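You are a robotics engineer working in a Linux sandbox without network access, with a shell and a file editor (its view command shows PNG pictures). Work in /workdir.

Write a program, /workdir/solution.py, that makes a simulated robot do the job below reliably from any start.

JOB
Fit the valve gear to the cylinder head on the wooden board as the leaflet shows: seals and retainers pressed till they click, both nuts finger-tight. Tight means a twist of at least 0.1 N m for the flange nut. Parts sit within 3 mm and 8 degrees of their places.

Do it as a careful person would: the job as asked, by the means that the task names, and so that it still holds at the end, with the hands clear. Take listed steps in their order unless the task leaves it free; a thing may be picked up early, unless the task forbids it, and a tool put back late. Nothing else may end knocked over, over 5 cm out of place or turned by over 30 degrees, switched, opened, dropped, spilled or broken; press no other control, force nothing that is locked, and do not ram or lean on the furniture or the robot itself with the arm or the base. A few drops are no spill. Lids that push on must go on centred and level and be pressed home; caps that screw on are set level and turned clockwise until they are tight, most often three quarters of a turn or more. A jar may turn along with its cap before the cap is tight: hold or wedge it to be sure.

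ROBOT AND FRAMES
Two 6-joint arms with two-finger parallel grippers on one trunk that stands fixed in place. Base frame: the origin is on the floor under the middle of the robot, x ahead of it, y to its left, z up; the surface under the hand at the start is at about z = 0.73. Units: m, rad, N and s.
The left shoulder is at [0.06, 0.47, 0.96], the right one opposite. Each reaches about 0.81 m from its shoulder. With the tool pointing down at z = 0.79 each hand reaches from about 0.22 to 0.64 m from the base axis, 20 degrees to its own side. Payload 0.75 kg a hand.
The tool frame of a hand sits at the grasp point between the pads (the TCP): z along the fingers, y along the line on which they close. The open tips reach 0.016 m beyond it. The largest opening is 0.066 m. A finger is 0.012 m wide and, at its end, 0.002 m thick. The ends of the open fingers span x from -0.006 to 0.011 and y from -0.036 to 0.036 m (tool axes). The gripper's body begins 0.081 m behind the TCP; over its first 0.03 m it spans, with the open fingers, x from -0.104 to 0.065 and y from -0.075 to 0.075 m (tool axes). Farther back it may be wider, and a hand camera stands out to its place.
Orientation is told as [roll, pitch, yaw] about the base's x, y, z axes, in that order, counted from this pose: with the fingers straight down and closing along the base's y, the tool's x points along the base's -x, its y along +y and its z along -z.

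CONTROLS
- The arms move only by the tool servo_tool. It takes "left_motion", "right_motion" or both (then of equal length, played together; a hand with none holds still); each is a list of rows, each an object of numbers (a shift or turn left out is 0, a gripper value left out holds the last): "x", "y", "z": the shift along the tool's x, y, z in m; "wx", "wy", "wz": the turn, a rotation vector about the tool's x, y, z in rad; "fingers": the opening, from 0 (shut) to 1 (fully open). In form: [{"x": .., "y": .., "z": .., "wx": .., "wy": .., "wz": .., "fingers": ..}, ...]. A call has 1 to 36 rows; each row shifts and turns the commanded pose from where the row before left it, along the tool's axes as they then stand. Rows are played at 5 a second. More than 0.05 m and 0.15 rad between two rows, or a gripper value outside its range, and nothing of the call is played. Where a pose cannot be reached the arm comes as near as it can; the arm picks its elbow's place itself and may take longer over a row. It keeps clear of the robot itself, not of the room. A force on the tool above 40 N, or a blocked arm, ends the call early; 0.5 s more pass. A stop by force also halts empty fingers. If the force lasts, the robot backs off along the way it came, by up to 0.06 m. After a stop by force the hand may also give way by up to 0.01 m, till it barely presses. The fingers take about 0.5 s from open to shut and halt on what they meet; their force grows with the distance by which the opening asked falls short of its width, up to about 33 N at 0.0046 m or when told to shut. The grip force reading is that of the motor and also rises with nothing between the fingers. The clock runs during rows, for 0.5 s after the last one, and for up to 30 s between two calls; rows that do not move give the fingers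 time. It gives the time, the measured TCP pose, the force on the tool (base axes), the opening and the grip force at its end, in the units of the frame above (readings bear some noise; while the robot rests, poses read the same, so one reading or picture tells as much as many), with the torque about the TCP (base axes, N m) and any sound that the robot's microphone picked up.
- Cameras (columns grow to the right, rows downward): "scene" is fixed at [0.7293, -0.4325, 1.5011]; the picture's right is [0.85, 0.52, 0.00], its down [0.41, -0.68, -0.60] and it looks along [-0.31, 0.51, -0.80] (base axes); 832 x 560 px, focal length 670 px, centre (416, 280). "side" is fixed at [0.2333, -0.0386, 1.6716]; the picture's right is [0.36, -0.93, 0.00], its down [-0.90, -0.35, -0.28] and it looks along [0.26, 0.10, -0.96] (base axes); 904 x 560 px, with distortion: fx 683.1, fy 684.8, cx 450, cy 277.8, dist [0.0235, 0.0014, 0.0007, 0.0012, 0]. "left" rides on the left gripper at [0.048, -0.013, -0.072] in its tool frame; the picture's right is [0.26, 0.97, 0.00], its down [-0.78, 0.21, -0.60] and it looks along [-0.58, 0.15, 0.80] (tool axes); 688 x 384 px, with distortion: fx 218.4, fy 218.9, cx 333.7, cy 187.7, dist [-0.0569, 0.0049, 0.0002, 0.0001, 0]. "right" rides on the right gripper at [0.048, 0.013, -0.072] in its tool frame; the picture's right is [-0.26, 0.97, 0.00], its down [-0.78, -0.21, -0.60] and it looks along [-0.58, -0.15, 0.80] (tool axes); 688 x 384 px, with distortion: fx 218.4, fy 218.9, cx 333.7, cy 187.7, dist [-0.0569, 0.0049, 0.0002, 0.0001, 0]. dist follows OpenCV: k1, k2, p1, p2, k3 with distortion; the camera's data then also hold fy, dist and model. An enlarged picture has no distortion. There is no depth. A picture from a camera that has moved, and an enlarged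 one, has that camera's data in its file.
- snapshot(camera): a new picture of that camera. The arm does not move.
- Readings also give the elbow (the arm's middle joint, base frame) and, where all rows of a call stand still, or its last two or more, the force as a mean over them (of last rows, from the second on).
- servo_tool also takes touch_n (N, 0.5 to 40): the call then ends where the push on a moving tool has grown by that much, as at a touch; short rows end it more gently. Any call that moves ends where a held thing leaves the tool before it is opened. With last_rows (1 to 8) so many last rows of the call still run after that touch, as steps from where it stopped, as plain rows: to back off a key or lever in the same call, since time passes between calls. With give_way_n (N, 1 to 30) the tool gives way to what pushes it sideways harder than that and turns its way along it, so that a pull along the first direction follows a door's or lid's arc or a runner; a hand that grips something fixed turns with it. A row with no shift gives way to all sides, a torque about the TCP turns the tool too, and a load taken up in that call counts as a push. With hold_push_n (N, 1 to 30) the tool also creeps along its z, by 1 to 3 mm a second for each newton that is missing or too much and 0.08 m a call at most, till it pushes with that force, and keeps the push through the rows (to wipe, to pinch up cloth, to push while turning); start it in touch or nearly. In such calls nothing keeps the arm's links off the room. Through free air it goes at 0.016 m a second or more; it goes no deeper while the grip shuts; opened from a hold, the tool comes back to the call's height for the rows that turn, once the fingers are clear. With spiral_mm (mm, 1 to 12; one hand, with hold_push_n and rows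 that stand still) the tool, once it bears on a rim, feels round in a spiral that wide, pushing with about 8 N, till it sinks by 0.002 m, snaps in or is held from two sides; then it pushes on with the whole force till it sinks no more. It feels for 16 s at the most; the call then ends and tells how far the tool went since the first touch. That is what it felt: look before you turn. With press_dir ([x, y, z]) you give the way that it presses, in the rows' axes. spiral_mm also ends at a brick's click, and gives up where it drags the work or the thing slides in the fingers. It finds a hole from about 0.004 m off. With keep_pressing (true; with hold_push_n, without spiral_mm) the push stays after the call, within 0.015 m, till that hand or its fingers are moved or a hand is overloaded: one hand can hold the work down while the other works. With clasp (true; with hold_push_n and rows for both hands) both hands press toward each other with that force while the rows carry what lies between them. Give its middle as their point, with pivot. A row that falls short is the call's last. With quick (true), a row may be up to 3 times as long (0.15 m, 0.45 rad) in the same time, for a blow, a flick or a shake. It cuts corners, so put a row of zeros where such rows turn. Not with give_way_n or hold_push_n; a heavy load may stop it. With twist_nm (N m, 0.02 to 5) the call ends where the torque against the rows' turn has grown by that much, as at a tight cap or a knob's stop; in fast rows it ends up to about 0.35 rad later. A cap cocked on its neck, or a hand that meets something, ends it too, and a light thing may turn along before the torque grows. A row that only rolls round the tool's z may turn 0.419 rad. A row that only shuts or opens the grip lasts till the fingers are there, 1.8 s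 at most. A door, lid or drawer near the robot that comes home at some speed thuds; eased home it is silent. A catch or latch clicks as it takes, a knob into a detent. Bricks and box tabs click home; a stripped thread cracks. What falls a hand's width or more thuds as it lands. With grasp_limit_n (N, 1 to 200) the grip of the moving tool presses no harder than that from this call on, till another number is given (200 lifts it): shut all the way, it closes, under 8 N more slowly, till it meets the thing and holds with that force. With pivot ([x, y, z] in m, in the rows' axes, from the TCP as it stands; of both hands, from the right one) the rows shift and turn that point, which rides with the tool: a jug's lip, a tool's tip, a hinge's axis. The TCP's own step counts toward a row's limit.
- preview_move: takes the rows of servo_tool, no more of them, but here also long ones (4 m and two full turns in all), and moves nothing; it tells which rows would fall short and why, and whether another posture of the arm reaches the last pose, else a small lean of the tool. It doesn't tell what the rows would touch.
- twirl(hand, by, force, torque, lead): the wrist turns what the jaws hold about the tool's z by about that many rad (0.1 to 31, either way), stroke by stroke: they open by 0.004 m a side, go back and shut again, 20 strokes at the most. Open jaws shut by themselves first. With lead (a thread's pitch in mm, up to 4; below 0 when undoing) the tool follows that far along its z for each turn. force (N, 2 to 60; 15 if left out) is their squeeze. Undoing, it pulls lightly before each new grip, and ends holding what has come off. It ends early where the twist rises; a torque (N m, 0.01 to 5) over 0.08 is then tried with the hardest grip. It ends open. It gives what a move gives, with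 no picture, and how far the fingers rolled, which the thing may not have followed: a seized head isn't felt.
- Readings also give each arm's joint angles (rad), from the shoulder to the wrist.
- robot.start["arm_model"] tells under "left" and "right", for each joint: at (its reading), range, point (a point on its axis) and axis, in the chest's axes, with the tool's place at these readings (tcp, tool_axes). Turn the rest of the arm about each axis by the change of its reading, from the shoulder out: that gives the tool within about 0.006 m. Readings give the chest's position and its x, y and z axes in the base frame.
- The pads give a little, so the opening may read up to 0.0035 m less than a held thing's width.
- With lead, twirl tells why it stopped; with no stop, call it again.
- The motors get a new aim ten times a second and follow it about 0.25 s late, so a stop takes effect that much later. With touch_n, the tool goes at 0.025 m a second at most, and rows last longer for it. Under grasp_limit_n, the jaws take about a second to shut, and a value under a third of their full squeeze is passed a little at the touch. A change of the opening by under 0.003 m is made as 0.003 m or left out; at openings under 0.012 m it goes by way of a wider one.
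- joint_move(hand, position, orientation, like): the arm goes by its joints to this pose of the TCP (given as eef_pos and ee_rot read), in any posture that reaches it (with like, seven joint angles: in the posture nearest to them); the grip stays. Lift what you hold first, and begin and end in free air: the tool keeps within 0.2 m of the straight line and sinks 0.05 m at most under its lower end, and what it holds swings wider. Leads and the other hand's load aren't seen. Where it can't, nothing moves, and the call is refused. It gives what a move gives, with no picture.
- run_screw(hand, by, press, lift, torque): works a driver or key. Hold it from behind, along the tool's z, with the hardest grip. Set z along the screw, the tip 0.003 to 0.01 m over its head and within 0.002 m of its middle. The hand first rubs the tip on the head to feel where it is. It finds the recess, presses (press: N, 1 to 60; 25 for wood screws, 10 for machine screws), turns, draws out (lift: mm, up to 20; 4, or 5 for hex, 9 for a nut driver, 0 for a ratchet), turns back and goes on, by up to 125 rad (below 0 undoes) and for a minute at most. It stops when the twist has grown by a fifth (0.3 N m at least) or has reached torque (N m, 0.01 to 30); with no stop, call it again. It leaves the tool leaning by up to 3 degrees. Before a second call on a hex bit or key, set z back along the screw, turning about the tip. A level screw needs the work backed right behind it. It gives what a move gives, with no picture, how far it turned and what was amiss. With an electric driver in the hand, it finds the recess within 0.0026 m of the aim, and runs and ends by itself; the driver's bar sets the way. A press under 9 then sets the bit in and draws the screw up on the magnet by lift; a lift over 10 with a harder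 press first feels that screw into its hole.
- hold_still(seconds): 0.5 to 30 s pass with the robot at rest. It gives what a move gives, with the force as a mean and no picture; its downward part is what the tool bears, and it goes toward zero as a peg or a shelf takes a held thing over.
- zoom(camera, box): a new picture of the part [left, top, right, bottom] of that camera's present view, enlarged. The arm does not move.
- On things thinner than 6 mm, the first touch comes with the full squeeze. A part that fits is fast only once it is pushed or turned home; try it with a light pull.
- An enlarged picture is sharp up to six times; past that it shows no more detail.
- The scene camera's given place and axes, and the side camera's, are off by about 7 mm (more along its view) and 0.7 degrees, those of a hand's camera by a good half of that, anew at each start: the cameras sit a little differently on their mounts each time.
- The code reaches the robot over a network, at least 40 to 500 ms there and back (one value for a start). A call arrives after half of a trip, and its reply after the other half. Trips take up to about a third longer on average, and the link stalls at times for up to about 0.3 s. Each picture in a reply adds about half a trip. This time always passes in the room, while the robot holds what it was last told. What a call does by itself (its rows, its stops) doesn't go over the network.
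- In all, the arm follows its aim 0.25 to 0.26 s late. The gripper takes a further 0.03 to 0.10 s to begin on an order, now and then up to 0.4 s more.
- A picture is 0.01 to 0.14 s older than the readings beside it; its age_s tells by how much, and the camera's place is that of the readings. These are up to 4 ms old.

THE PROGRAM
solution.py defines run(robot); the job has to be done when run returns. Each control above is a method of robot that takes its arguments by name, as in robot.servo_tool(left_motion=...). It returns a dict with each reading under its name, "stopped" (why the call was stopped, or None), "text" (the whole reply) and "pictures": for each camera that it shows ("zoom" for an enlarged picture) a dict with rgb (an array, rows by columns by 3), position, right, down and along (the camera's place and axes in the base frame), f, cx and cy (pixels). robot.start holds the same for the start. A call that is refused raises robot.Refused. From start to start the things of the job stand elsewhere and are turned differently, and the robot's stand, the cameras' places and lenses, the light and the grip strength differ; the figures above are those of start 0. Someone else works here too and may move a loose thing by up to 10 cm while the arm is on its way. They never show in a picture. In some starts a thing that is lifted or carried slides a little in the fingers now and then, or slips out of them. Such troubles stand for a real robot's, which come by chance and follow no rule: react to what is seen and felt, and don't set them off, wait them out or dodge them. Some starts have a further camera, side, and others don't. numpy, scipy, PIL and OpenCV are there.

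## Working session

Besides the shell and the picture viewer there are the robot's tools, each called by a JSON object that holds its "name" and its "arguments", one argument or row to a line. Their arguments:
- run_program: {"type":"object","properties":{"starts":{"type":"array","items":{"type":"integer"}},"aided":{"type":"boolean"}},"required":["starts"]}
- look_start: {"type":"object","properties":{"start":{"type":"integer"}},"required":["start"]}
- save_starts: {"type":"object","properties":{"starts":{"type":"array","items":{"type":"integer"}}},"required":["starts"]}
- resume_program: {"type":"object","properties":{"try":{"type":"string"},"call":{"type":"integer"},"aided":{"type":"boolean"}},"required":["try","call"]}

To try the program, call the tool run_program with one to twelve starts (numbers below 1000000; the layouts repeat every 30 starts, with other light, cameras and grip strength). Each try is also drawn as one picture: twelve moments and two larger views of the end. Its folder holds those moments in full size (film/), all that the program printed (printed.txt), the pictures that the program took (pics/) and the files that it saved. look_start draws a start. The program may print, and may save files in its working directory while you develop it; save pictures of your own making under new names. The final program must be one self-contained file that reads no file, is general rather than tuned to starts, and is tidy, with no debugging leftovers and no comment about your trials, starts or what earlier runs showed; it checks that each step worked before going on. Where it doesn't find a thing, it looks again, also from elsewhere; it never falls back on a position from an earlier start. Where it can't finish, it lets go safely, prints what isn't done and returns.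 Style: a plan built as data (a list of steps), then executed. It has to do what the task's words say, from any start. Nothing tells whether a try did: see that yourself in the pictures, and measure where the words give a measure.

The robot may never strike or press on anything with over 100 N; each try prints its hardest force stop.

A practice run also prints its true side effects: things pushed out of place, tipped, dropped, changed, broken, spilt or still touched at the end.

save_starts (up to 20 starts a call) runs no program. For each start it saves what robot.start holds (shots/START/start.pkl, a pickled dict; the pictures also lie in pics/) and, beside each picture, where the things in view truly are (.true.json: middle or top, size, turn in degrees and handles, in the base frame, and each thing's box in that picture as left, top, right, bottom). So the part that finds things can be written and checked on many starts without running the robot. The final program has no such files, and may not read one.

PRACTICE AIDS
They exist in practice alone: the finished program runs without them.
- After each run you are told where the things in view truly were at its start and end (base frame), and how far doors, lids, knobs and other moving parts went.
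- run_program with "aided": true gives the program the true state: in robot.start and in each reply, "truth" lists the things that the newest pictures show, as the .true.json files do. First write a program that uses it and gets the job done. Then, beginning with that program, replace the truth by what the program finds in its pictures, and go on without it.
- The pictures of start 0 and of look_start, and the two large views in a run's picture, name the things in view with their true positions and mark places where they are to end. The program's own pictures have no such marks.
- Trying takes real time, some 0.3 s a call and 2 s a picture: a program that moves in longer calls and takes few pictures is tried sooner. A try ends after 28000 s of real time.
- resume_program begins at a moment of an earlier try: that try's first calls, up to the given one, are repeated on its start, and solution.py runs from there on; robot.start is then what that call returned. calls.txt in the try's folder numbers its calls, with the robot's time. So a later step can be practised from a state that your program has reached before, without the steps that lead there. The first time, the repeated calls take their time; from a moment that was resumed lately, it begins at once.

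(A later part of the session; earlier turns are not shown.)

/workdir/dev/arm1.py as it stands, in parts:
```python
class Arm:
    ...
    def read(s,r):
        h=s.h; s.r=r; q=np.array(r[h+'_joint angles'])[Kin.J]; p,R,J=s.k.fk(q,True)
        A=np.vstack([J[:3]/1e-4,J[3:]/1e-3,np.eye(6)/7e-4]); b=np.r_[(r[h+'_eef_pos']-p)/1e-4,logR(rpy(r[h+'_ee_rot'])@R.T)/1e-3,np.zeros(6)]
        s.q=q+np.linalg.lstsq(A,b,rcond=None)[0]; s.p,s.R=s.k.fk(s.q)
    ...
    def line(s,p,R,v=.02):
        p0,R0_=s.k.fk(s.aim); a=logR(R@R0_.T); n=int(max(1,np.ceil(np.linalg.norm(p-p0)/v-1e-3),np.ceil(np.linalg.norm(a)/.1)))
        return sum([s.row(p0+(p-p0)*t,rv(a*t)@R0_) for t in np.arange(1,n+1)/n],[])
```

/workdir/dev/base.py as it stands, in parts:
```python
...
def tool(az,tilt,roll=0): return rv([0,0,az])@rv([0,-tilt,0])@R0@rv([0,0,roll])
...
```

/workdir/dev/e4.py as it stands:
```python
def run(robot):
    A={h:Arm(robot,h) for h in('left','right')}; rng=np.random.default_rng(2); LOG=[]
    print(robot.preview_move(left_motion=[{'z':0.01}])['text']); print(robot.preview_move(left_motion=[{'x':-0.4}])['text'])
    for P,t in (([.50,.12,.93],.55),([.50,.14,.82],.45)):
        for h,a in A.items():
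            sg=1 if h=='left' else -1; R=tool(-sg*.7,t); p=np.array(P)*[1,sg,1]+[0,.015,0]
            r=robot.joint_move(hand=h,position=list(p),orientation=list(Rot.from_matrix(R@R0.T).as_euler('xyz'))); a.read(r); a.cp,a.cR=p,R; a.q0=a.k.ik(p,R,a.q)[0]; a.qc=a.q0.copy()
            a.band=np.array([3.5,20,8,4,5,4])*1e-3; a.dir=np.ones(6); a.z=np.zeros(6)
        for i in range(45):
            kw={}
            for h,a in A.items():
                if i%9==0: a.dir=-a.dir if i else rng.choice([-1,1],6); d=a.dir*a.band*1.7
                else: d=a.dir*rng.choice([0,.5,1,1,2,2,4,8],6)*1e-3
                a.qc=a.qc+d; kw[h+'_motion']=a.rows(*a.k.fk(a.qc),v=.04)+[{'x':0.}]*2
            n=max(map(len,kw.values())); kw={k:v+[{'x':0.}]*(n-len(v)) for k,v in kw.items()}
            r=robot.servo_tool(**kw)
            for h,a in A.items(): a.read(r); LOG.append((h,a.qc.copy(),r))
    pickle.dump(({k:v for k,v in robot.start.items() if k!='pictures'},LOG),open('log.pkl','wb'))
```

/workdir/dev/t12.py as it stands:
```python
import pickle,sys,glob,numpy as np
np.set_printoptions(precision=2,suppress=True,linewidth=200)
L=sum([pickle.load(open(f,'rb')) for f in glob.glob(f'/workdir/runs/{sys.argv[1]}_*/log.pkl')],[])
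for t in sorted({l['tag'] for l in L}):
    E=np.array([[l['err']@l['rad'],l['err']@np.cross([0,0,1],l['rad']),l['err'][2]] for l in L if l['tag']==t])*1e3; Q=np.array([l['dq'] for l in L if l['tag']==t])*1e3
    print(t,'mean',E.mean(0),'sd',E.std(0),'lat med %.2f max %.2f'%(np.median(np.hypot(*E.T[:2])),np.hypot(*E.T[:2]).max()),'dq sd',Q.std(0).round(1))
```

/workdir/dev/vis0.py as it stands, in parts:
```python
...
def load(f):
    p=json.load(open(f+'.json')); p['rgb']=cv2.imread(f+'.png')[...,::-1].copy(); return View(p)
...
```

```bash
cd /workdir/dev; python3 t12.py 010
```

```text
(1, 0) mean [-0.17 -0.21  0.25] sd [0.66 0.9  0.58] lat med 0.89 max 2.25 dq sd [1.9 2.1 4.6 9.4 4.9 7.8]
(1, 1) mean [-0.71  0.21 -1.8 ] sd [0.74 1.01 1.3 ] lat med 1.24 max 2.44 dq sd [1.6 1.2 2.8 5.2 3.2 4.2]
(1, 2) mean [-0.78  0.2  -2.16] sd [0.63 1.19 1.02] lat med 1.44 max 3.35 dq sd [1.3 1.1 2.  5.4 3.4 6.1]
(1, 3) mean [-0.84 -0.21 -2.42] sd [0.56 0.77 0.7 ] lat med 1.20 max 2.22 dq sd [1.  1.  2.1 5.4 4.7 5.4]
(1, 4) mean [-0.65  0.04 -2.28] sd [0.64 0.73 0.79] lat med 0.84 max 2.74 dq sd [1.2 0.9 2.9 4.3 4.3 5.1]
(1, 5) mean [-0.65  0.12 -2.31] sd [0.85 0.74 1.01] lat med 0.90 max 2.77 dq sd [1.3 0.9 3.3 4.9 2.7 5.5]
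(1, 6) mean [-0.54 -0.22 -2.18] sd [1.1  1.05 1.04] lat med 1.24 max 2.91 dq sd [1.2 0.8 2.8 6.3 3.2 5.8]
(1, 7) mean [ 0.19 -0.21  2.17] sd [1.14 0.95 1.14] lat med 1.43 max 2.36 dq sd [1.  0.8 3.  6.7 4.4 6.9]
(1, 8) mean [ 1.66 -0.15  5.8 ] sd [1.1  0.89 1.73] lat med 2.29 max 3.10 dq sd [1.1 2.5 3.1 7.  4.3 7.8]
(1, 9) mean [ 2.34 -0.22  6.89] sd [1.05 0.87 2.1 ] lat med 2.71 max 3.70 dq sd [1.2 3.5 3.3 7.4 4.6 8.2]
(2, 0) mean [2.53 0.06 7.42] sd [1.09 2.41 2.07] lat med 3.64 max 5.23 dq sd [3.3 3.8 3.5 7.3 5.2 7.4]
(2, 1) mean [ 0.11  0.27 -0.02] sd [0.57 1.18 1.11] lat med 0.94 max 2.79 dq sd [2.4 2.4 4.4 6.7 4.9 7.1]
(2, 2) mean [-0.51  0.33 -1.26] sd [0.68 1.07 0.9 ] lat med 1.27 max 2.52 dq sd [1.4 1.6 3.  6.1 4.2 6.8]
(2, 3) mean [-0.54  0.09 -1.44] sd [0.87 1.15 1.18] lat med 1.50 max 2.52 dq sd [1.5 1.6 3.8 6.3 5.4 6.8]
(2, 4) mean [-0.33  0.02 -1.22] sd [0.89 0.96 1.19] lat med 1.25 max 2.12 dq sd [1.3 1.4 3.2 4.  4.6 4.6]
(2, 5) mean [-0.33 -0.01 -0.95] sd [0.74 0.62 1.25] lat med 0.85 max 1.64 dq sd [1.2 1.6 3.8 5.3 5.2 7.1]
(2, 6) mean [-0.08  0.07 -0.42] sd [0.91 0.74 1.24] lat med 1.07 max 2.17 dq sd [1.3 1.  3.6 3.7 4.5 5.4]
(2, 7) mean [0.72 0.04 2.59] sd [0.73 0.78 1.46] lat med 1.13 max 2.50 dq sd [1.2 1.9 3.4 3.2 4.4 4.9]
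(2, 8) mean [1.01 0.06 3.23] sd [0.86 0.77 1.69] lat med 1.27 max 3.06 dq sd [1.1 3.2 4.2 3.4 5.  5. ]
(2, 9) mean [1.16 0.05 3.59] sd [0.79 0.73 1.5 ] lat med 1.39 max 3.26 dq sd [1.1 3.6 4.7 3.8 5.  5.6]
(3, 0) mean [ 1.14 -0.86  3.71] sd [0.85 2.06 1.03] lat med 2.65 max 4.07 dq sd [3.5 2.7 4.4 6.4 4.8 7.2]
(3, 1) mean [-0.25  0.68 -0.36] sd [0.71 0.72 0.79] lat med 1.13 max 1.96 dq sd [2.5 1.8 2.9 8.4 4.7 9.2]
(3, 2) mean [-0.47  0.12 -1.18] sd [0.77 0.75 1.01] lat med 1.09 max 1.76 dq sd [1.8 1.5 3.7 5.3 5.8 5.8]
(3, 3) mean [-0.04  0.16 -1.12] sd [0.79 0.37 1.06] lat med 0.74 max 1.74 dq sd [1.1 1.5 4.4 5.  5.7 4.7]
(3, 4) mean [ 0.05 -0.13 -0.92] sd [0.81 0.6  1.29] lat med 0.85 max 1.83 dq sd [1.4 1.6 2.5 3.7 2.6 4.4]
(3, 5) mean [-0.11 -0.08 -0.77] sd [0.8  0.75 1.07] lat med 0.96 max 2.05 dq sd [1.8 1.2 3.8 4.6 4.6 6.4]
(3, 6) mean [ 0.15  0.02 -0.41] sd [1.02 0.77 1.19] lat med 0.80 max 2.37 dq sd [1.9 1.6 4.2 5.1 3.5 6.2]
(3, 7) mean [ 0.46 -0.33  2.22] sd [0.99 0.76 1.02] lat med 0.94 max 2.90 dq sd [2.  2.5 5.  5.9 4.5 7.8]
(3, 8) mean [ 0.64 -0.58  2.89] sd [0.79 0.76 1.09] lat med 0.86 max 3.09 dq sd [2.2 3.4 4.8 6.  4.9 8.4]
(3, 9) mean [ 0.79 -0.66  2.9 ] sd [0.82 0.74 1.22] lat med 1.03 max 3.05 dq sd [2.3 3.8 5.  6.3 4.7 8.7]
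(4, 0) mean [ 0.6  -0.6   3.13] sd [0.74 1.02 1.39] lat med 1.35 max 3.16 dq sd [2.1 3.2 4.6 6.4 4.7 7.6]
(4, 1) mean [ 0.12 -0.13  0.13] sd [0.44 1.29 0.99] lat med 1.06 max 2.51 dq sd [2.1 2.1 3.4 5.6 5.  6.9]
(4, 2) mean [-0.12  0.24 -0.15] sd [0.79 0.85 0.52] lat med 1.15 max 1.78 dq sd [2.  2.2 4.  7.1 4.6 7.7]
(4, 3) mean [ 0.36  0.03 -0.09] sd [0.63 0.87 0.59] lat med 0.86 max 1.93 dq sd [2.1 1.9 3.2 6.2 3.3 7.2]
(4, 4) mean [-0.05 -0.19 -0.05] sd [0.67 0.85 0.68] lat med 0.84 max 2.18 dq sd [2.2 2.1 4.5 7.4 5.5 7.9]
(4, 5) mean [-0.16  0.21  0.11] sd [0.57 1.04 0.6 ] lat med 0.93 max 2.20 dq sd [2.5 2.2 3.4 6.1 3.5 6.9]
(4, 6) mean [-0.22  0.15 -0.14] sd [0.49 0.71 0.7 ] lat med 0.70 max 2.17 dq sd [1.8 1.6 4.1 5.8 5.3 5.7]
(4, 7) mean [-0.21 -0.15 -0.33] sd [0.55 0.71 0.59] lat med 0.73 max 2.14 dq sd [1.7 1.8 4.1 5.9 5.  5.4]
(4, 8) mean [-0.16 -0.25 -0.24] sd [0.55 0.72 0.68] lat med 0.73 max 2.00 dq sd [1.7 1.7 3.9 6.4 4.5 6.1]
(4, 9) mean [-0.09 -0.37 -0.13] sd [0.61 0.76 0.69] lat med 1.01 max 1.76 dq sd [1.7 1.9 4.1 6.6 4.6 6.4]
```

```bash
cd /workdir/dev; cat > t13.py <<'E'
import pickle,sys,glob,numpy as np
np.set_printoptions(precision=2,suppress=True,linewidth=200)
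for f in glob.glob(f'/workdir/runs/{sys.argv[1]}_*/log.pkl'):
  for h in('left','right'):
    L=[l for l in pickle.load(open(f,'rb')) if l['h']==h]
    B=np.array([2.3,19,5.5,2.5,2.5,2.5])*1e-3
    e=np.array([l['trim']+B*l['dir']-l['dq'] for l in L])*1e3; d=np.array([l['dir'] for l in L]); m=np.array([l['tag'][0]==4 or l['tag'][1]==0 for l in L])
    print(h,[ (j+1,)+tuple('%.1f±%.1f(%d)'%(e[m&(d[:,j]*s>.99),j].mean(),e[m&(d[:,j]*s>.99),j].std(),(m&(d[:,j]*s>.99)).sum()) for s in(-1,1) if (m&(d[:,j]*s>.99)).any()) for j in range(6)])
    E=np.array([[l['err']@l['rad'],l['err']@np.cross([0,0,1],l['rad']),l['err'][2]] for l in L])*1e3
    i=np.array([i for i,l in enumerate(L) if l['tag'][0]==4 and l['tag'][1]>6]); print(' step sd',(E[i]-E[i-1]).std(0),'3step',(E[i[2::3]]-E[i[2::3]-3]).std(0))
for l,x,y in list(zip(L,e,E))[70:80]+list(zip(L,e,E))[110:120]: print(l['tag'],' '.join('%6.1f'%v for v in x),'|',' '.join('%5.1f'%v for v in l['dir']),'|',' '.join('%6.1f'%v for v in l['dq']*1e3),'|',y)
E
python3 t13.py 010
```

```text
left [(1, '-1.4±1.8(10)', '1.6±1.8(42)'), (2, '8.5±2.7(52)'), (3, '13.5±5.3(52)'), (4, '-11.2±4.7(16)', '-13.0±6.2(36)'), (5, '-8.0±4.1(52)'), (6, '5.1±7.1(36)', '5.5±5.2(16)')]
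 step sd [0.41 0.3  0.62] 3step [0.5  0.49 0.46]
right [(1, '-0.5±1.9(44)', '5.0±1.0(8)'), (2, '11.5±3.2(52)'), (3, '4.5±5.3(52)'), (4, '-5.4±3.5(8)', '-4.4±5.3(43)'), (5, '-6.5±4.1(52)'), (6, '2.8±5.4(43)', '5.1±4.9(8)')]
 step sd [0.31 0.14 0.79] 3step [0.49 0.15 0.65]
left [(1, '-1.6±1.4(10)', '0.7±1.8(42)'), (2, '10.7±1.6(52)'), (3, '8.8±3.8(52)'), (4, '-14.9±4.9(16)', '-14.3±5.7(36)'), (5, '-8.4±4.7(52)'), (6, '7.1±6.2(36)', '8.5±4.7(16)')]
 step sd [0.37 0.18 0.46] 3step [0.18 0.31 0.68]
right [(1, '-2.8±1.4(44)', '2.3±1.8(8)'), (2, '8.5±1.5(52)'), (3, '10.4±3.1(52)'), (4, '-9.2±4.9(8)', '-3.2±4.6(43)'), (5, '-7.8±3.7(52)'), (6, '-1.7±5.2(43)', '4.6±5.0(8)')]
 step sd [0.49 0.22 0.51] 3step [0.81 0.17 0.39]
(4, 0)    1.8    6.7    9.8    0.3   -8.5   -4.2 |   1.0   1.0   1.0   1.0  -1.0  -1.0 |   -2.0   -0.8    2.7    2.2   -4.3   -4.3 | [-0.03 -1.04 -0.1 ]
(4, 1)   -2.7    8.2   12.1   -4.3  -11.3   -0.8 |  -1.0   1.0   1.0   1.0  -1.0  -1.0 |   -0.1   -1.5   -2.3    4.6    2.8   -3.4 | [0.36 0.45 1.51]
(4, 2)   -4.0    6.6   15.9   -1.9  -14.9   -4.1 |  -1.0   1.0   1.0   1.0  -1.0  -1.0 |    1.3    1.1   -4.4   -1.0    4.5    2.3 | [0.48 0.73 0.51]
(4, 3)   -2.6    6.1   17.5    3.3  -16.0   -3.9 |  -1.0   1.0   1.0   1.0  -1.0  -1.0 |   -1.1    0.9   -2.9   -5.5    2.5    0.5 | [ 0.37 -1.15  0.3 ]
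(4, 4)   -2.6    8.7    9.1    0.6   -4.0   -2.3 |  -1.0   1.0   1.0   1.0  -1.0  -1.0 |   -0.3   -2.3    7.5    1.0  -11.3   -1.5 | [-0.17 -0.26 -0.21]
(4, 5)   -1.2    9.3   13.4   -6.7  -15.4    1.5 |  -1.0   1.0   1.0   1.0  -1.0  -1.0 |   -1.5   -1.3   -2.0    7.7    8.0   -4.2 | [-0.59  0.03  0.71]
(4, 6)   -2.4   11.4    7.5   -6.7   -7.4    1.5 |  -1.0   1.0   1.0   1.0  -1.0  -1.0 |    0.7   -2.6    5.2    2.3   -5.6   -1.3 | [-0.43  0.59  0.16]
(4, 7)   -1.3   10.3    8.7   -5.4   -6.8    1.5 |  -1.0   1.0   1.0   1.0  -1.0  -1.0 |   -0.3   -1.4    4.0    1.0   -6.2   -1.3 | [-0.07 -0.18 -0.01]
(4, 8)   -1.5   11.2    6.8   -7.1   -6.1    1.3 |  -1.0   1.0   1.0   1.0  -1.0  -1.0 |   -0.1   -2.3    5.9    2.6   -6.9   -1.1 | [-0.45  0.08 -0.12]
(4, 9)   -1.5   10.0    9.4   -6.6   -7.0    1.2 |  -1.0   1.0   1.0   1.0  -1.0  -1.0 |   -0.2   -1.1    3.3    2.1   -6.0   -1.0 | [0.09 0.01 0.1 ]
(4, 0)   -1.3    6.6   16.3   -4.8  -16.5   -4.3 |  -1.0   1.0   1.0   1.0  -1.0  -1.0 |   -3.8    0.7   -7.1    5.0    8.1   -4.9 | [ 0.8  -1.38  1.57]
(4, 1)   -4.8    7.0    9.9    2.2   -1.1   -6.4 |  -1.0   1.0   1.0   1.0  -1.0  -1.0 |    3.6   -0.3    6.4   -7.0  -15.5    2.1 | [ 0.52  0.65 -0.88]
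(4, 2)   -4.4    7.0   12.2   -1.1   -9.3   -5.2 |  -1.0   1.0   1.0   1.0  -1.0  -1.0 |    0.7   -0.1   -0.4    1.2    3.6   -0.5 | [-0.43  0.72 -0.08]
(4, 3)   -6.3    5.5   12.8   -3.4   -4.0   -2.3 |  -1.0   1.0   1.0   1.0  -1.0  -1.0 |    2.1    1.5   -0.7    2.7   -4.2   -3.1 | [ 0.84  1.24 -0.1 ]
(4, 4)   -2.5    6.0   14.4   -2.5  -12.6    2.6 |  -1.0   1.0   1.0   1.0  -1.0  -1.0 |   -3.2   -0.1   -1.8   -0.1    7.3   -5.9 | [-0.66 -1.51  0.03]
(4, 5)   -2.7    8.2    8.7   -9.6   -7.4    1.7 |  -1.0   1.0   1.0   1.0  -1.0  -1.0 |   -0.7   -2.2    5.2    7.0   -3.0   -0.8 | [-0.73  0.16 -0.16]
(4, 6)   -3.7    8.4    9.1    1.2   -8.8   -4.9 |  -1.0   1.0   1.0   1.0  -1.0  -1.0 |    0.8   -0.8    1.1   -8.6    0.5    6.4 | [-0.5  -0.36 -0.2 ]
(4, 7)   -3.3    8.5   10.2    1.2   -8.2   -5.2 |  -1.0   1.0   1.0   1.0  -1.0  -1.0 |    0.4   -1.0    0.1   -8.7   -0.1    6.7 | [-0.09 -0.64  0.34]
(4, 8)   -3.1    7.6   12.5    2.3  -10.3   -6.7 |  -1.0   1.0   1.0   1.0  -1.0  -1.0 |    0.1   -0.1   -2.3   -9.8    2.0    8.1 | [ 0.19 -0.8   0.44]
(4, 9)   -2.9    6.1   14.5    3.7  -10.8   -8.1 |  -1.0   1.0   1.0   1.0  -1.0  -1.0 |   -0.0    1.4   -4.2  -11.2    2.6    9.6 | [ 0.52 -1.    0.19]
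```

```bash
cd /workdir/dev; cat > e7.py <<'E'
def run(robot):
    A={h:Arm(robot,h) for h in('left','right')}; rng=np.random.default_rng(2); LOG=[]; Z=np.array([0,0,1.])
    def play(f,tag):
        kw={h+'_motion':f(a) for h,a in A.items()}; n=max(map(len,kw.values()))
        r=robot.servo_tool(**{k:v+[{'x':0.}]*(n-len(v)) for k,v in kw.items()})
        for h,a in A.items():
            a.read(r); a.err=a.p-a.goal; LOG.append(dict(h=h,tag=tag,err=a.err,dq=a.q-a.aim,rad=a.rad,dir=a.dir.copy(),trim=a.trim.copy(),t=r['t']))
    for rep in range(5):
      for P,(step,gain,delta,dead) in enumerate(((.0025,.6,1,0),(.0025,.6,.002,0),(.004,.6,.002,0),(.0025,.8,.0005,.0003),(.0015,.6,.002,0))):
        for h,a in A.items():
            a.delta=.002
            sg=1 if h=='left' else -1; a.P=np.array([.52,.015+sg*.13,.90])+rng.uniform(-.015,.015,3); az=-sg*rng.uniform(.4,.9); a.T=tool(az,rng.uniform(.5,.65))
            a.rad=np.r_[(a.P-[.06,sg*.47,0])[:2],0]; a.rad/=np.linalg.norm(a.rad); a.tan=np.cross(Z,a.rad); a.goal=a.P; a.off=np.zeros(3)
        play(lambda a:a.line(a.P+.03*Z,a.T)+a.line(a.P,a.T,.008),(P,0))
        for i in range(1,9):
            for a in A.values():
                a.delta=delta; a.off-=gain*a.err*[1,1,0]*(np.hypot(*a.err[:2])>dead); a.goal=a.P-i*step*Z
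            play(lambda a:a.line(a.goal+a.off,a.T),(P,i))
    pickle.dump(LOG,open('log.pkl','wb'))
E
cat base.py arm1.py e7.py > ../solution.py
```

```text
(no output)
```

{"name": "run_program", "arguments": {
  "starts": [1]
}}

```text
start 1: the program ran to its end; ended at 256 s after 225 calls; force stops 0; side effects: none; picture: runs/011_start1/film.png
truly, at the start (base frame, m): spring seat middle [0.479, 0.127, 0.752], turned -90.0 degrees; inner valve spring middle [0.536, 0.127, 0.759], turned -90.0 degrees; outer valve spring middle [0.536, 0.18, 0.759], turned -90.0 degrees; spring seat middle [0.479, -0.097, 0.752], turned -90.0 degrees; inner valve spring middle [0.536, -0.097, 0.759], turned -90.0 degrees; outer valve spring middle [0.536, -0.15, 0.759], turned -90.0 degrees; rocker carrier middle [0.595, -0.168, 0.751], turned -90.0 degrees; stem seal middle [0.479, 0.175, 0.748], turned -90.0 degrees; spring retainer middle [0.597, 0.123, 0.748], turned -90.0 degrees; flange nut middle [0.479, 0.22, 0.748], turned -90.0 degrees; stem seal middle [0.479, -0.145, 0.748], turned -90.0 degrees; spring retainer middle [0.597, -0.093, 0.748], turned -90.0 degrees; flange nut middle [0.479, -0.19, 0.748], turned -90.0 degrees; float bowl middle [0.482, -0.27, 0.752], turned -90.0 degrees; lapped cylinder head middle [0.541, 0.016, 0.806], turned -90.0 degrees; parts board middle [0.539, 0.015, 0.742], turned -90.0 degrees
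truly, at the end (base frame, m): spring seat middle [0.479, 0.127, 0.752], turned -90.0 degrees; inner valve spring middle [0.536, 0.127, 0.759], turned -90.0 degrees; outer valve spring middle [0.536, 0.18, 0.759], turned -90.0 degrees; spring seat middle [0.479, -0.097, 0.752], turned -90.0 degrees; inner valve spring middle [0.536, -0.097, 0.759], turned -90.0 degrees; outer valve spring middle [0.536, -0.15, 0.759], turned -90.0 degrees; rocker carrier middle [0.595, -0.168, 0.751], turned -90.0 degrees; stem seal middle [0.479, 0.175, 0.748], turned -90.0 degrees; spring retainer middle [0.597, 0.123, 0.748], turned -90.0 degrees; flange nut middle [0.479, 0.22, 0.748], turned -90.0 degrees; stem seal middle [0.479, -0.145, 0.748], turned -90.0 degrees; spring retainer middle [0.597, -0.093, 0.748], turned -90.0 degrees; flange nut middle [0.479, -0.19, 0.748], turned -90.0 degrees; lapped cylinder head middle [0.541, 0.016, 0.806], turned -90.0 degrees; parts board middle [0.539, 0.015, 0.742], turned -90.0 degrees; float bowl middle [0.482, -0.27, 0.752], turned -90.0 degrees
```

```bash
cd /workdir/dev; python3 t12.py 011 | cut -c1-100 | grep -v ', [1357])'
```

```text
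(0, 0) mean [-0.23 -0.39  0.15] sd [0.56 0.95 0.9 ] lat med 1.05 max 1.83 dq sd [1.5 1.9 4.4 5.9 4.6
(0, 2) mean [-0.3  -0.53 -0.23] sd [0.5  0.59 1.08] lat med 0.79 max 1.67 dq sd [2.9 1.3 5.1 5.1 4.3
(0, 4) mean [-0.01 -0.34 -0.37] sd [0.34 0.57 1.44] lat med 0.62 max 1.14 dq sd [3.4 1.7 5.6 5.2 4.4
(0, 6) mean [-0.04 -0.07 -0.33] sd [0.54 0.6  0.76] lat med 0.62 max 1.46 dq sd [3.1 1.4 3.9 5.9 4.4
(0, 8) mean [ 0.13 -0.04 -0.02] sd [0.29 0.6  0.62] lat med 0.49 max 1.44 dq sd [3.  1.4 4.4 6.4 4.8
(1, 0) mean [-0.29 -0.19  0.03] sd [0.55 0.84 0.67] lat med 1.06 max 1.59 dq sd [1.5 1.6 3.9 6.2 4.3
(1, 2) mean [-0.01 -0.26 -0.54] sd [0.42 0.34 0.87] lat med 0.63 max 0.86 dq sd [2.1 1.7 5.1 6.  4.4
(1, 4) mean [-0.09 -0.05 -0.32] sd [0.57 0.56 0.52] lat med 0.52 max 1.57 dq sd [2.1 1.7 5.  6.3 5.3
(1, 6) mean [ 0.17 -0.05 -0.19] sd [0.33 0.5  0.84] lat med 0.55 max 0.92 dq sd [1.6 1.5 4.7 5.9 4.9
(1, 8) mean [-0.21  0.29 -0.34] sd [0.34 0.52 0.96] lat med 0.63 max 1.30 dq sd [1.  2.1 5.4 5.6 6.4
(2, 0) mean [-0.47 -0.52 -0.11] sd [0.64 0.79 0.78] lat med 0.97 max 1.83 dq sd [1.4 2.7 4.8 6.4 5.5
(2, 2) mean [-0.07  0.08 -0.06] sd [0.36 0.54 0.96] lat med 0.57 max 1.00 dq sd [1.1 2.5 5.2 7.2 5.1
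(2, 4) mean [0.03 0.08 0.04] sd [0.5  0.34 0.83] lat med 0.41 max 1.41 dq sd [1.  2.8 5.4 8.1 5.8 7.
(2, 6) mean [-0.2   0.01 -0.05] sd [0.24 0.54 0.59] lat med 0.68 max 0.79 dq sd [1.1 2.5 5.  8.8 6.1
(2, 8) mean [ 0.04 -0.05  0.13] sd [0.29 0.67 0.84] lat med 0.61 max 1.23 dq sd [2.  2.5 4.7 9.4 5.5
(3, 0) mean [-0.5  -0.75  0.03] sd [0.64 1.04 0.71] lat med 1.21 max 3.11 dq sd [1.4 1.8 2.4 5.  2.7
(3, 2) mean [ 0.31  0.08 -0.14] sd [0.41 0.49 0.98] lat med 0.66 max 1.20 dq sd [0.8 2.2 3.8 6.8 3.6
(3, 4) mean [-0.1   0.06 -0.06] sd [0.25 0.72 0.48] lat med 0.50 max 1.63 dq sd [1.4 1.3 2.7 4.7 3.2
(3, 6) mean [-0.12  0.04  0.02] sd [0.23 0.52 0.7 ] lat med 0.40 max 0.99 dq sd [1.4 1.4 3.3 6.  3. 
(3, 8) mean [-0.14 -0.12 -0.28] sd [0.53 0.53 1.2 ] lat med 0.69 max 1.35 dq sd [0.8 1.6 3.4 3.7 3.4
(4, 0) mean [-0.55 -0.72  0.  ] sd [0.62 0.75 0.59] lat med 1.29 max 2.16 dq sd [1.3 2.1 4.7 6.2 3.9
(4, 2) mean [-0.48 -0.12 -1.22] sd [0.65 0.5  1.51] lat med 0.85 max 1.52 dq sd [1.3 1.5 5.1 6.8 3.7
(4, 4) mean [ 0.09  0.42 -1.08] sd [0.72 0.33 1.4 ] lat med 0.71 max 1.90 dq sd [1.3 1.9 5.1 6.6 4.8
(4, 6) mean [-0.01  0.05 -1.04] sd [0.53 0.55 1.1 ] lat med 0.62 max 1.16 dq sd [1.2 1.9 3.4 5.8 5. 
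(4, 8) mean [-0.   -0.09 -0.64] sd [0.39 0.64 0.99] lat med 0.78 max 1.25 dq sd [1.7 1.7 3.7 6.9 5.8
```

```bash
mkdir -p /workdir/src; cd /workdir/src; cat > a_geo.py <<'E'
import cv2
import numpy as np
from scipy.optimize import least_squares
from scipy.spatial import ConvexHull
from scipy.spatial.transform import Rotation

MM = 1e-3
DEG = np.pi / 180
UP = np.array([0.0, 0.0, 1.0])
FINGERS_DOWN = np.diag([-1.0, 1.0, -1.0])
TABLE = 0.73


class Trouble(Exception):
    """A step did not work out."""


# ---------------------------------------------------------------- geometry

def rot(vector):
    return cv2.Rodrigues(np.array(vector, float))[0]


def rotvec(matrix):
    return Rotation.from_matrix(matrix).as_rotvec()


def unit(v):
    return v / (np.linalg.norm(v, axis=-1, keepdims=True) + 1e-12)


def frame(position=(0, 0, 0), turn=np.eye(3)):
    pose = np.eye(4)
    pose[:3, :3], pose[:3, 3] = turn, position
    return pose


def inverse(pose):
    return frame(-pose[:3, :3].T @ pose[:3, 3], pose[:3, :3].T)


def carry(pose, points):
    return np.asarray(points) @ pose[:3, :3].T + pose[:3, 3]


def shifted(pose, shift):
    return frame(shift) @ pose


def nudged(pose, step):
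    """The pose shifted by step[:3] and turned about its own origin by step[3:]."""
    return frame(pose[:3, 3] + step[:3], rot(step[3:]) @ pose[:3, :3])


def difference(pose, other):
    return np.r_[pose[:3, 3] - other[:3, 3], rotvec(pose[:3, :3] @ other[:3, :3].T)]


def turned(pose, centre, vector):
    return frame(centre, rot(vector)) @ shifted(pose, -np.asarray(centre))


def upright(position, yaw=0.0):
    return frame(position, rot(UP * yaw))


def yaw_of(pose):
    return np.arctan2(pose[1, 0], pose[0, 0])


def square(matrix):
    u, _, v = np.linalg.svd(matrix)
    return u @ v


def leaning(heading, tilt):
    """Tool axes with the fingers leaning towards heading and closing along a level line."""
    return rot(UP * heading) @ rot([0, -tilt, 0]) @ FINGERS_DOWN


def grid(*axes):
    return np.stack(np.meshgrid(*axes, indexing='ij'), -1).reshape(-1, len(axes))


E
cat > b_shape.py <<'E'
# ---------------------------------------------------------------- shapes (sizes in mm)

def circle(x, y, radius, z, count):
    angle = (np.arange(count) + 0.5) * 2 * np.pi / count
    c, s = np.cos(angle), np.sin(angle)
    return np.c_[x + radius * c, y + radius * s, z + 0 * c], np.c_[-s, c, 0 * c]


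def segment(a, b, count):
    a, b = np.asarray(a, float), np.asarray(b, float)
    along = (np.arange(count)[:, None] + 0.5) / count
    return a + along * (b - a), np.tile(unit(b - a), (count, 1))


def joined(edges):
    return np.vstack([e[0] for e in edges]), np.vstack([e[1] for e in edges])


def polygon(corners, z, spacing):
    corners = np.c_[corners, np.full(len(corners), z)]
    return joined([segment(a, b, max(1, round(np.linalg.norm(b - a) / spacing)))
                   for a, b in zip(corners, np.roll(corners, -1, 0))])


def limbs(eye, cone, count):
    """The two outlines of an upright cone (x, y, r0, z0, r1, z1) as seen from eye."""
    x, y, r0, z0, r1, z1 = cone
    reach = r0 + (r1 - r0) / (z1 - z0) * (eye[2] - z0)
    middle = np.arctan2(eye[1] - y, eye[0] - x)
    half = np.arccos(np.clip(reach / np.hypot(eye[0] - x, eye[1] - y), -1, 1))
    return joined([segment([x + r0 * np.cos(a), y + r0 * np.sin(a), z0],
                           [x + r1 * np.cos(a), y + r1 * np.sin(a), z1], count)
                   for a in (middle - half, middle + half)])


def behind_cones(points, eye, cones, slack=0.1):
    """Which points the upright cones hide from eye."""
    if not len(cones):
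        return np.zeros(len(points), bool)
    x, y, r0, z0, r1, z1 = np.asarray(cones, float).T
    px, py, pz = points.T[:, :, None]
    dx, dy, dz = (eye - points).T[:, :, None]
    dz = np.where(np.abs(dz) < 1e-9, 1e-9, dz)
    ends = np.array([z0 + slack - pz, z1 - slack - pz]) / dz
    low, high = np.maximum(ends.min(0), 0), np.minimum(ends.max(0), 1)
    slope = (r1 - r0) / (z1 - z0)
    r, dr, px, py = r0 - slack + slope * (pz - z0), slope * dz, px - x, py - y
    a, b, c = dx * dx + dy * dy - dr * dr, px * dx + py * dy - r * dr, px * px + py * py - r * r
    nearest = np.clip(-b / np.maximum(a, 1e-9), low, np.maximum(high, low))
    t = np.array([low, high, nearest])
    return ((high > low) & ((a * t * t + 2 * b * t + c).min(0) < 0)).any(1)


def behind_block(points, eye, planes, slack=0.0):
    """Which points a convex block, given by its planes, hides from eye."""
    start = points @ planes[:, :3].T + planes[:, 3] + slack
    rate = (eye - points) @ planes[:, :3].T
    cross = -start / np.where(np.abs(rate) < 1e-12, 1e-12, rate)
    enter = np.where(rate < 0, cross, 0).max(1, initial=0)
    leave = np.where(rate >= 0, cross, 1).min(1, initial=1)
    return enter < leave


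class Shape:
    """Gives the edges that show from a point of view: places and directions, in its own frame."""
    cones = ()
    middle = np.zeros(3)

    def edges(self, eye):
        points, directions = self.outline(eye / MM)
        keep = ~self.hides(points, eye / MM)
        return points[keep] * MM, directions[keep]

    def hides(self, points, eye):
        return behind_cones(points, eye, self.cones)


class Head(Shape):
    """The cylinder head, with its origin on the deck between the valve stems."""
    STEMS = ((-24.0, 0.0), (24.0, 0.0))
    STUDS = ((0.0, -32.0), (0.0, 32.0))
    STEM = ((4.9, 0, 4.9, 14.8), (4.9, 14.8, 4.2, 16), (2.65, 16, 2.65, 44.8), (2.65, 44.8, 1.87, 46))
    STUD = ((9.41, 0, 7.96, 40), (3.61, 40, 3.61, 58.5), (3.91, 58.5, 3.91, 70), (3.91, 70, 2.9, 72))
    RIM = ((32.48, -50.16), (37.28, -48.47), (43.16, -44.11), (46.64, -37.57), (47.9, -30.58), (47.9, 21.89),
           (46.77, 34.37), (42.34, 55.12), (39.21, 60.97), (34.75, 64.75), (29.73, 66.31))
    RIM_HEIGHT, RIM_WIDTH, HEIGHT = 4.57, 3.56, 56.0
    middle = np.array([0, 0, 0.025])

    def __init__(self):
        self.cones = [xy + c for xy in self.STEMS for c in self.STEM]
        self.cones += [xy + c for xy in self.STUDS for c in self.STUD]
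        half = np.array(self.RIM)
        self.corners = np.vstack([half, half[::-1] * [-1, 1]])
        outer, self.rim_way = polygon(self.corners, self.RIM_HEIGHT, 3.0)
        self.inward = np.cross(UP, self.rim_way)
        self.inner = outer + self.RIM_WIDTH * self.inward
        angle = np.linspace(-np.pi / 2, np.pi / 2, 7)
        end = np.c_[23.38 + 6.83 * np.cos(angle), 6.83 * np.sin(angle)]
        slot = polygon(np.vstack([end, -end]) + [0, 53.83], 0, 3.6)
        self.flat = joined([(outer, self.rim_way), (self.inner, self.rim_way), slot])
        rings = [circle(x, y, r, z, n) for x, y in self.STEMS
                 for r, z, n in ((4.9, 0, 16), (4.2, 16, 16), (2.65, 16, 10), (1.87, 46, 10))]
        rings += [circle(x, y, r, z, n) for x, y in self.STUDS
                  for r, z, n in ((9.41, 0, 24), (7.96, 40, 24), (3.61, 40, 12), (3.91, 58.5, 12), (2.9, 72, 12))]
        self.fixed = joined([self.flat] + rings)

    def outline(self, eye):
        facing = (unit(eye - self.inner) * self.inward).sum(1) > 0.25
        foot = self.inner[facing] * [1, 1, 0], self.rim_way[facing]
        sides = [limbs(eye, c, round((c[5] - c[3]) / 2.4)) for c in self.cones if c[5] - c[3] > 3]
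        return joined([self.fixed, foot] + sides)


E
cat > c_view.py <<'E'
# ---------------------------------------------------------------- pictures

def camera_frame(picture):
    return frame(picture['position'], square(np.c_[picture['right'], picture['down'], picture['along']]))


class View:
    """An undistorted picture, the pose of its camera, and the things known to stand in its way."""

    def __init__(self, picture, pose, screens=()):
        self.image = picture['rgb'].astype(np.float32)
        self.f, self.centre = float(picture['f']), np.array([picture['cx'], picture['cy']]) - 0.5
        self.size = np.array(self.image.shape[1::-1])
        self.pose, self.screens, self.cache = pose, list(screens), {}
        level = cv2.blur(self.image.mean(2), (81, 81))[..., None]
        self.even = self.image * 130 / (level + 30)

    @property
    def eye(self):
        return self.pose[:3, 3]

    def project(self, points):
        local = (points - self.eye) @ self.pose[:3, :3]
        return self.centre + self.f * local[..., :2] / np.maximum(local[..., 2:], 1e-4)

    def ray(self, pixel):
        return unit(self.pose[:3, :3] @ np.r_[(pixel - self.centre) / self.f, 1])

    def shows(self, points):
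        pixels = self.project(points)
        seen = ((pixels > 4) & (pixels < self.size - 4)).all(1)
        for shape, pose in self.screens:
            back = inverse(pose)
            seen &= ~shape.hides(carry(back, points) / MM, carry(back, self.eye) / MM)
        return seen

    def trace(self, shape, pose, everything=False):
        """The edges of a shape at a pose: their places, their pixels and their normals in the picture."""
        points, ways = shape.edges(carry(inverse(pose), self.eye))
        points, ways = carry(pose, points), ways @ pose[:3, :3].T
        if not everything:
            seen = self.shows(points)
            points, ways = points[seen], ways[seen]
        pixels = self.project(points)
        along = unit(self.project(points + 1e-5 * ways) - pixels)
        return points, pixels, along[:, ::-1] * [-1, 1]

    def gradient(self, blur):
        if blur not in self.cache:
            soft = cv2.GaussianBlur(self.even, (0, 0), blur)
            self.cache[blur] = [cv2.Sobel(soft, -1, dx, 1 - dx, ksize=1) * (blur / 2) for dx in (1, 0)]
        return self.cache[blur]

    def match(self, pixels, normals, reach):
        """How far along each normal the likeliest edge lies, and how clear it is."""
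        offsets = np.arange(-reach, reach + 0.01, 0.5)
        across, total = normals[:, ::-1] * [-1, 1], 0
        for side in (-2, 0, 2):
            places = ((pixels + side * across)[:, None] + offsets[:, None] * normals[:, None]).astype(np.float32)
            for part, normal in zip(self.gradient(1.0 if reach < 6 else 1.5), normals.T):
                total = total + cv2.remap(part, places, None, cv2.INTER_LINEAR) * normal[:, None, None]
        slope = np.linalg.norm(total, axis=2) / 3
        mid = slope[:, 1:-1]
        peaks = np.where((mid >= slope[:, :-2]) & (mid > slope[:, 2:]), mid / (mid + 6), 0)
        best = (peaks * np.exp(-0.5 * (offsets[1:-1] / (0.6 * reach)) ** 2)).argmax(1)
        rows = np.arange(len(pixels))
        a, b, c = (slope[rows, best + k] for k in range(3))
        found = (peaks[rows, best] > 0) & (b > 2.5)
        offset = offsets[best + 1] + 0.25 * (a - c) / np.minimum(a - 2 * b + c, -1e-6)
        return np.where(found, offset, 0), np.where(found, b / (b + 6), 0)

    def pull(self, points, normals):
        """How many pixels each edge moves along its normal for each metre that its point moves."""
        local = (points - self.eye) @ self.pose[:3, :3]
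        rate = np.c_[normals, -(normals * local[:, :2]).sum(1) / local[:, 2]] * self.f / local[:, 2:]
        return rate @ self.pose[:3, :3].T

    def flattened(self, corner, counts, step):
        """The picture as it lies on a level plane, rows along x."""
        places = corner + step * grid(np.arange(counts[0]), np.arange(counts[1]), [0])
        pixels = self.project(places).reshape(counts[0], counts[1], 2).astype(np.float32)
        return cv2.remap(self.even, pixels, None, cv2.INTER_LINEAR, borderMode=cv2.BORDER_REPLICATE)


def edge_field(image, blur=1.0):
    """Each pixel's edge as a vector of twice its angle, of length 1 for a clear edge."""
    soft = cv2.GaussianBlur(image, (0, 0), 0.6)
    gx, gy = cv2.Sobel(soft, -1, 1, 0) / 8, cv2.Sobel(soft, -1, 0, 1) / 8
    field = np.dstack([(gx * gx - gy * gy).sum(2), (2 * gx * gy).sum(2)])
    return cv2.GaussianBlur(field / ((gx * gx + gy * gy).sum(2) + 100)[..., None], (0, 0), blur)


def stencil(pixels, normals, shape):
    pixels = np.rint(pixels).astype(int)
    inside = ((pixels >= 0) & (pixels < shape[1::-1])).all(1)
    doubled = np.c_[normals[:, 0] ** 2 - normals[:, 1] ** 2, 2 * normals[:, 0] * normals[:, 1]]
    mask = np.zeros((shape[0], shape[1], 2), np.float32)
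    np.add.at(mask, (pixels[inside, 1], pixels[inside, 0]), doubled[inside] / len(pixels))
    return mask


def refine(views, shape, pose, prior, spread, reaches=(10, 7, 5, 3, 2, 2)):
    """Draws a pose onto the edges in the views. Gives the share of its edges that fit, and the pose."""
    stiffness = np.diag(1 / np.square(spread))
    for reach in reaches:
        rates, gaps, weights = [], [], []
        for view in views:
            points, pixels, normals = view.trace(shape, pose)
            if len(points):
                gap, weight = view.match(pixels, normals, reach)
                pull = view.pull(points, normals)
                rates.append(np.c_[pull, np.cross(points - pose[:3, 3], pull)])
                gaps.append(gap)
                weights.append(weight)
        if sum(map(len, gaps)) < 20:
            return 0.0, pose
        rate, gap, weight = np.vstack(rates), np.concatenate(gaps), np.concatenate(weights)
        step, strayed = np.zeros(6), difference(pose, prior)
        for tolerance in reach * np.array([0.7, 0.45, 0.3, 0.25]):
            trust = weight / (1 + ((gap - rate @ step) / tolerance) ** 2) ** 2 / (2 * tolerance) ** 2
            step = np.linalg.solve(rate.T @ (trust[:, None] * rate) + stiffness,
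                                   rate.T @ (trust * gap) - stiffness @ strayed)
        pose = nudged(pose, step)
    return float((weight * np.exp(-0.5 * (gap - rate @ step) ** 2)).mean()), pose


def locate(views, shape, guesses, span, spread, grain, level=False, best=3):
    """Slides each guess over the first view by up to span, and refines the best of them."""
    view = views[0]
    scale = view.f / np.linalg.norm(carry(guesses[0], shape.middle) - view.eye)
    shrink = max(1.0, scale * grain)
    field = edge_field(cv2.resize(view.even, None, fx=1 / shrink, fy=1 / shrink, interpolation=cv2.INTER_AREA))
    border = int(scale * span / shrink) + 1
    padded = cv2.copyMakeBorder(field, border, border, border, border, cv2.BORDER_CONSTANT)
    ranked = []
    for guess in guesses:
        _, pixels, normals = view.trace(shape, guess, everything=not level and span > 0.01)
        if len(pixels) < 20:
            continue
        scores = cv2.matchTemplate(padded, stencil((pixels + 0.5) / shrink - 0.5, normals, field.shape), cv2.TM_CCORR)
        slide = np.array(np.unravel_index(scores.argmax(), scores.shape))[::-1] - border
        middle = carry(guess, shape.middle)
        ray = view.ray(view.project(middle) + shrink * slide)
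        if level:
            pose = shifted(guess, view.eye + ray * (middle[2] - view.eye[2]) / ray[2] - middle)
        else:
            pose = turned(guess, view.eye, np.cross(unit(middle - view.eye), ray))
        ranked.append((scores.max(), pose))
    ranked.sort(key=lambda entry: -entry[0])
    reaches = [r for r in (14, 10, 10, 7, 7) if r <= 3 * shrink + 4] + [5, 3, 2, 2]
    fits = [refine(views, shape, pose, pose, spread, reaches) for _, pose in ranked[:best]]
    return max(fits, key=lambda entry: entry[0], default=(0.0, guesses[0]))


def sweep(view, points, ways, corner, counts, step):
    """How well a flat pattern fits at each place of a level grid."""
    half = int(np.abs(points[:, :2]).max() / step) + 2
    field = edge_field(view.flattened(corner - step * half * np.array([1, 1, 0]), np.add(counts, 2 * half), step))
    return [cv2.matchTemplate(field, stencil(p[:, 1::-1] / step + half, w[:, :2] * [1, -1], (2 * half + 1,) * 2),
                              cv2.TM_CCORR) for p, w in ways(points)]


def summits(scores, count, apart):
    """The places of the highest scores that lie apart from each other."""
    scores, found = scores.copy(), []
    for _ in range(count):
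        i, j = np.unravel_index(scores.argmax(), scores.shape)
        found.append((i, j))
        scores[max(0, i - apart):i + apart + 1, max(0, j - apart):j + apart + 1] = -1
    return found


E
python3 - <<'E'
import re
s=open('/workdir/src/c_view.py').read()
a=s.index('def sweep('); b=s.index('def summits(')
s=s[:a]+'''def sweep(view, pattern, yaws, corner, counts, step):
    """How well a flat pattern of edges fits at each place of a level grid, for each yaw."""
    points, ways = pattern
    half = int(np.hypot(*points.T[:2]).max() * MM / step) + 2
    origin = corner + np.array([-step * half, -step * half, points[0, 2] * MM])
    field = edge_field(view.flattened(origin, np.add(counts, 2 * half), step))
    scores = []
    for yaw in yaws:
        turn = rot(UP * yaw).T
        mask = stencil((points @ turn)[:, 1::-1] * MM / step + half, (ways @ turn)[:, :2] * [1, -1], (2 * half + 1,) * 2)
        scores.append(cv2.matchTemplate(field, mask, cv2.TM_CCORR))
    return np.array(scores)


'''+s[b:]
open('/workdir/src/c_view.py','w').write(s)
E
cat > ../dev/lib.py <<'E'
import glob,pickle,time,json,sys,os
exec(''.join(open(f).read() for f in sorted(glob.glob('/workdir/src/[a-z]_*.py'))))
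np.set_printoptions(precision=4,suppress=True,linewidth=200)
def draw(v,P,scale=1,im=None,col=(0,0,255),g=1.):
    if im is None: im=cv2.resize((255*(v.image[...,::-1]/255)**g).astype(np.uint8),None,fx=scale,fy=scale,interpolation=cv2.INTER_CUBIC)
    for u in (v.project(P)+.5)*scale-.5:
        if np.abs(u).max()<5000: cv2.circle(im,(int(round(u[0]*8)),int(round(u[1]*8))),7,col,-1,cv2.LINE_AA,3)
    return im
def mont(ims,cols,out,w=None):
    if w: ims=[cv2.resize(i,(w,int(i.shape[0]*w/i.shape[1])),interpolation=cv2.INTER_AREA) for i in ims]
    h=max(i.shape[0] for i in ims); W=max(i.shape[1] for i in ims); ims=[np.pad(i,((0,h-i.shape[0]),(0,W-i.shape[1]),(0,0))) for i in ims]
    while len(ims)%cols: ims.append(ims[0]*0)
    cv2.imwrite(out,np.vstack([np.hstack(ims[i:i+cols]) for i in range(0,len(ims),cols)]))
def label(im,t): cv2.putText(im,str(t),(3,16),0,.55,(0,255,255),1,cv2.LINE_AA); return im
E
cat > ../dev/t14.py <<'E'
from lib import *
H=Head()
for s in range(30):
    st=pickle.load(open(f'/workdir/shots/{s}/start.pkl','rb')); out=[]
    for c in('scene','side','left','right'):
        p=dict(st['pictures'][c])
        if 'dist' in p:
            K=np.array([[p['f'],0,p['cx']-.5],[0,p['fy'],p['cy']-.5],[0,0,1]]); K2=K.copy(); K2[1,1]=p['f']; p['rgb']=cv2.undistort(p['rgb'],K,p['dist'],None,K2)
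        v=View(p,camera_frame(p)); yaws=np.arange(0,360,8)*DEG; corner=np.array([.3,-.35,.798]); t=time.time()
        S=sweep(v,H.flat,yaws,corner,(300,470),.0015); M=S.max(0); c2=summits(M,2,20); i,j=c2[0]
        out.append('%4.0f %4.0f %3d %.2f/%.2f'%((corner[0]+i*.0015-.54)*1e3,(corner[1]+j*.0015-.015)*1e3,S[:,i,j].argmax()*8,M[i,j],M[c2[1]]))
    print(s,' | '.join(out),'%.1f'%(time.time()-t))
E
cd ../dev; python3 t14.py
```

```text
0    1    1   0 0.60/0.36 |   -6    1   0 0.65/0.37 |  -54  167  88 0.38/0.38 |   48 -306  88 0.48/0.40 0.4
1    3    6   0 0.66/0.62 |    0   -6   0 0.61/0.37 |  -21   -2   0 0.55/0.37 |   34 -344   0 0.39/0.34 0.4
2   -2   10   0 0.67/0.38 |    1   -3   0 0.61/0.37 |    9   31  80 0.38/0.38 |   34 -306  88 0.51/0.39 0.4
3   -6    1   0 0.65/0.63 |    0  -11   0 0.52/0.42 |   -2   31   0 0.54/0.42 |   66 -326 184 0.61/0.34 0.4
4   63 -288 184 0.60/0.57 |   -2    4   0 0.58/0.38 |  -27   30   0 0.50/0.38 |   16 -312 184 0.48/0.39 0.4
5   -8    4   0 0.63/0.55 |  -12    1   0 0.57/0.56 | -170  274 176 0.37/0.35 |   46 -312 176 0.49/0.36 0.4
6   -6    7   0 0.63/0.58 |   10    3   0 0.60/0.39 |   15  -18   0 0.45/0.39 |    6 -332 184 0.51/0.44 0.4
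7  -12  -14   0 0.69/0.63 |  -48  109   0 0.44/0.41 |   39    7  80 0.48/0.40 |   51 -329 184 0.58/0.34 0.4
8  -12   -0   0 0.66/0.57 |    3   -9   0 0.56/0.40 |   -6    7   0 0.53/0.40 |   27 -298 176 0.47/0.43 0.4
9    6    6   0 0.69/0.62 |    0    1   0 0.54/0.37 |  -30   31   8 0.50/0.40 |   12 -326 264 0.52/0.40 0.4
10  -14    9   0 0.63/0.56 |   -3   -3   0 0.57/0.39 |   -5   25   0 0.54/0.41 | -119  199  88 0.36/0.35 0.4
11   -2   -5   0 0.58/0.35 |    3    1   0 0.56/0.53 |  -59  164  96 0.35/0.30 |   37 -338   0 0.46/0.38 0.4
12   91 -288 176 0.65/0.64 |    3    1   0 0.53/0.53 |    9  154   0 0.43/0.41 |   31 -314 184 0.55/0.34 0.4
13    4   -8   0 0.61/0.58 |  -12    4   0 0.54/0.38 |  -14    6   0 0.40/0.35 |   30 -320 184 0.50/0.37 0.4
14   -3    3   0 0.67/0.56 |  -11   -8   0 0.56/0.37 |   21  -14   0 0.46/0.41 |   31 -308  88 0.52/0.39 0.4
15   37 -254 184 0.61/0.61 |    1   -0   0 0.52/0.32 |  -62  151  88 0.37/0.36 |   34 -320   0 0.40/0.35 0.4
16  -21   10   0 0.66/0.58 |  -11   -6   0 0.59/0.36 |    0   -2   0 0.50/0.39 |   28 -308 184 0.48/0.39 0.4
17   -8   19   0 0.60/0.36 |   -3    3   0 0.63/0.61 |  -20    4   0 0.47/0.36 |   24 -339 352 0.40/0.34 0.4
18  -18  -27   0 0.58/0.38 |   -8   -0   0 0.62/0.54 |  -47  170  88 0.40/0.39 |  -64  229 344 0.34/0.32 0.4
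19  -12  -18   0 0.54/0.32 |   79 -260   0 0.56/0.54 |  -57  174  88 0.37/0.37 |   30 -335   0 0.39/0.34 0.4
20   63 -302 184 0.62/0.60 |    0   -0   0 0.58/0.40 |    1  -21   0 0.47/0.39 |   33 -324  80 0.47/0.41 0.4
21    0  -17   0 0.60/0.51 |   -5    3   0 0.58/0.39 |   -2   19  80 0.43/0.38 |   27 -324 184 0.60/0.34 0.4
22    4  -15   0 0.65/0.59 |   -2    3   0 0.56/0.43 |  -90  151  88 0.36/0.32 | -119  181  88 0.44/0.39 0.4
23  -12   16   0 0.53/0.50 |   -2   -6   0 0.57/0.39 |  -70  152  88 0.38/0.38 |   21 -332 184 0.53/0.33 0.4
24   -6  -11   0 0.57/0.39 |   -6    1   0 0.59/0.54 |   -5   -0   0 0.38/0.36 |   49 -338 184 0.53/0.33 0.4
25   10   -9   0 0.65/0.42 |   -3   -0   0 0.62/0.40 |  -17   10   0 0.46/0.36 |   18 -300 184 0.52/0.36 0.4
26    3    7   0 0.58/0.53 |   -5   -2   0 0.63/0.41 |  -56  157  88 0.36/0.34 |   57 -306 184 0.53/0.35 0.4
27    4   -0   0 0.60/0.39 |    7    1   0 0.63/0.39 | -171  255 176 0.36/0.35 |    6 -299  88 0.52/0.44 0.4
28   -9  -12   0 0.55/0.50 |   54 -332   0 0.61/0.59 |    4  139   0 0.42/0.39 |   15 -306 184 0.54/0.39 0.4
29    3    1   0 0.66/0.59 |    0   -5   0 0.57/0.39 |    6   13   0 0.54/0.41 |   43 -305 184 0.54/0.34 0.4
```

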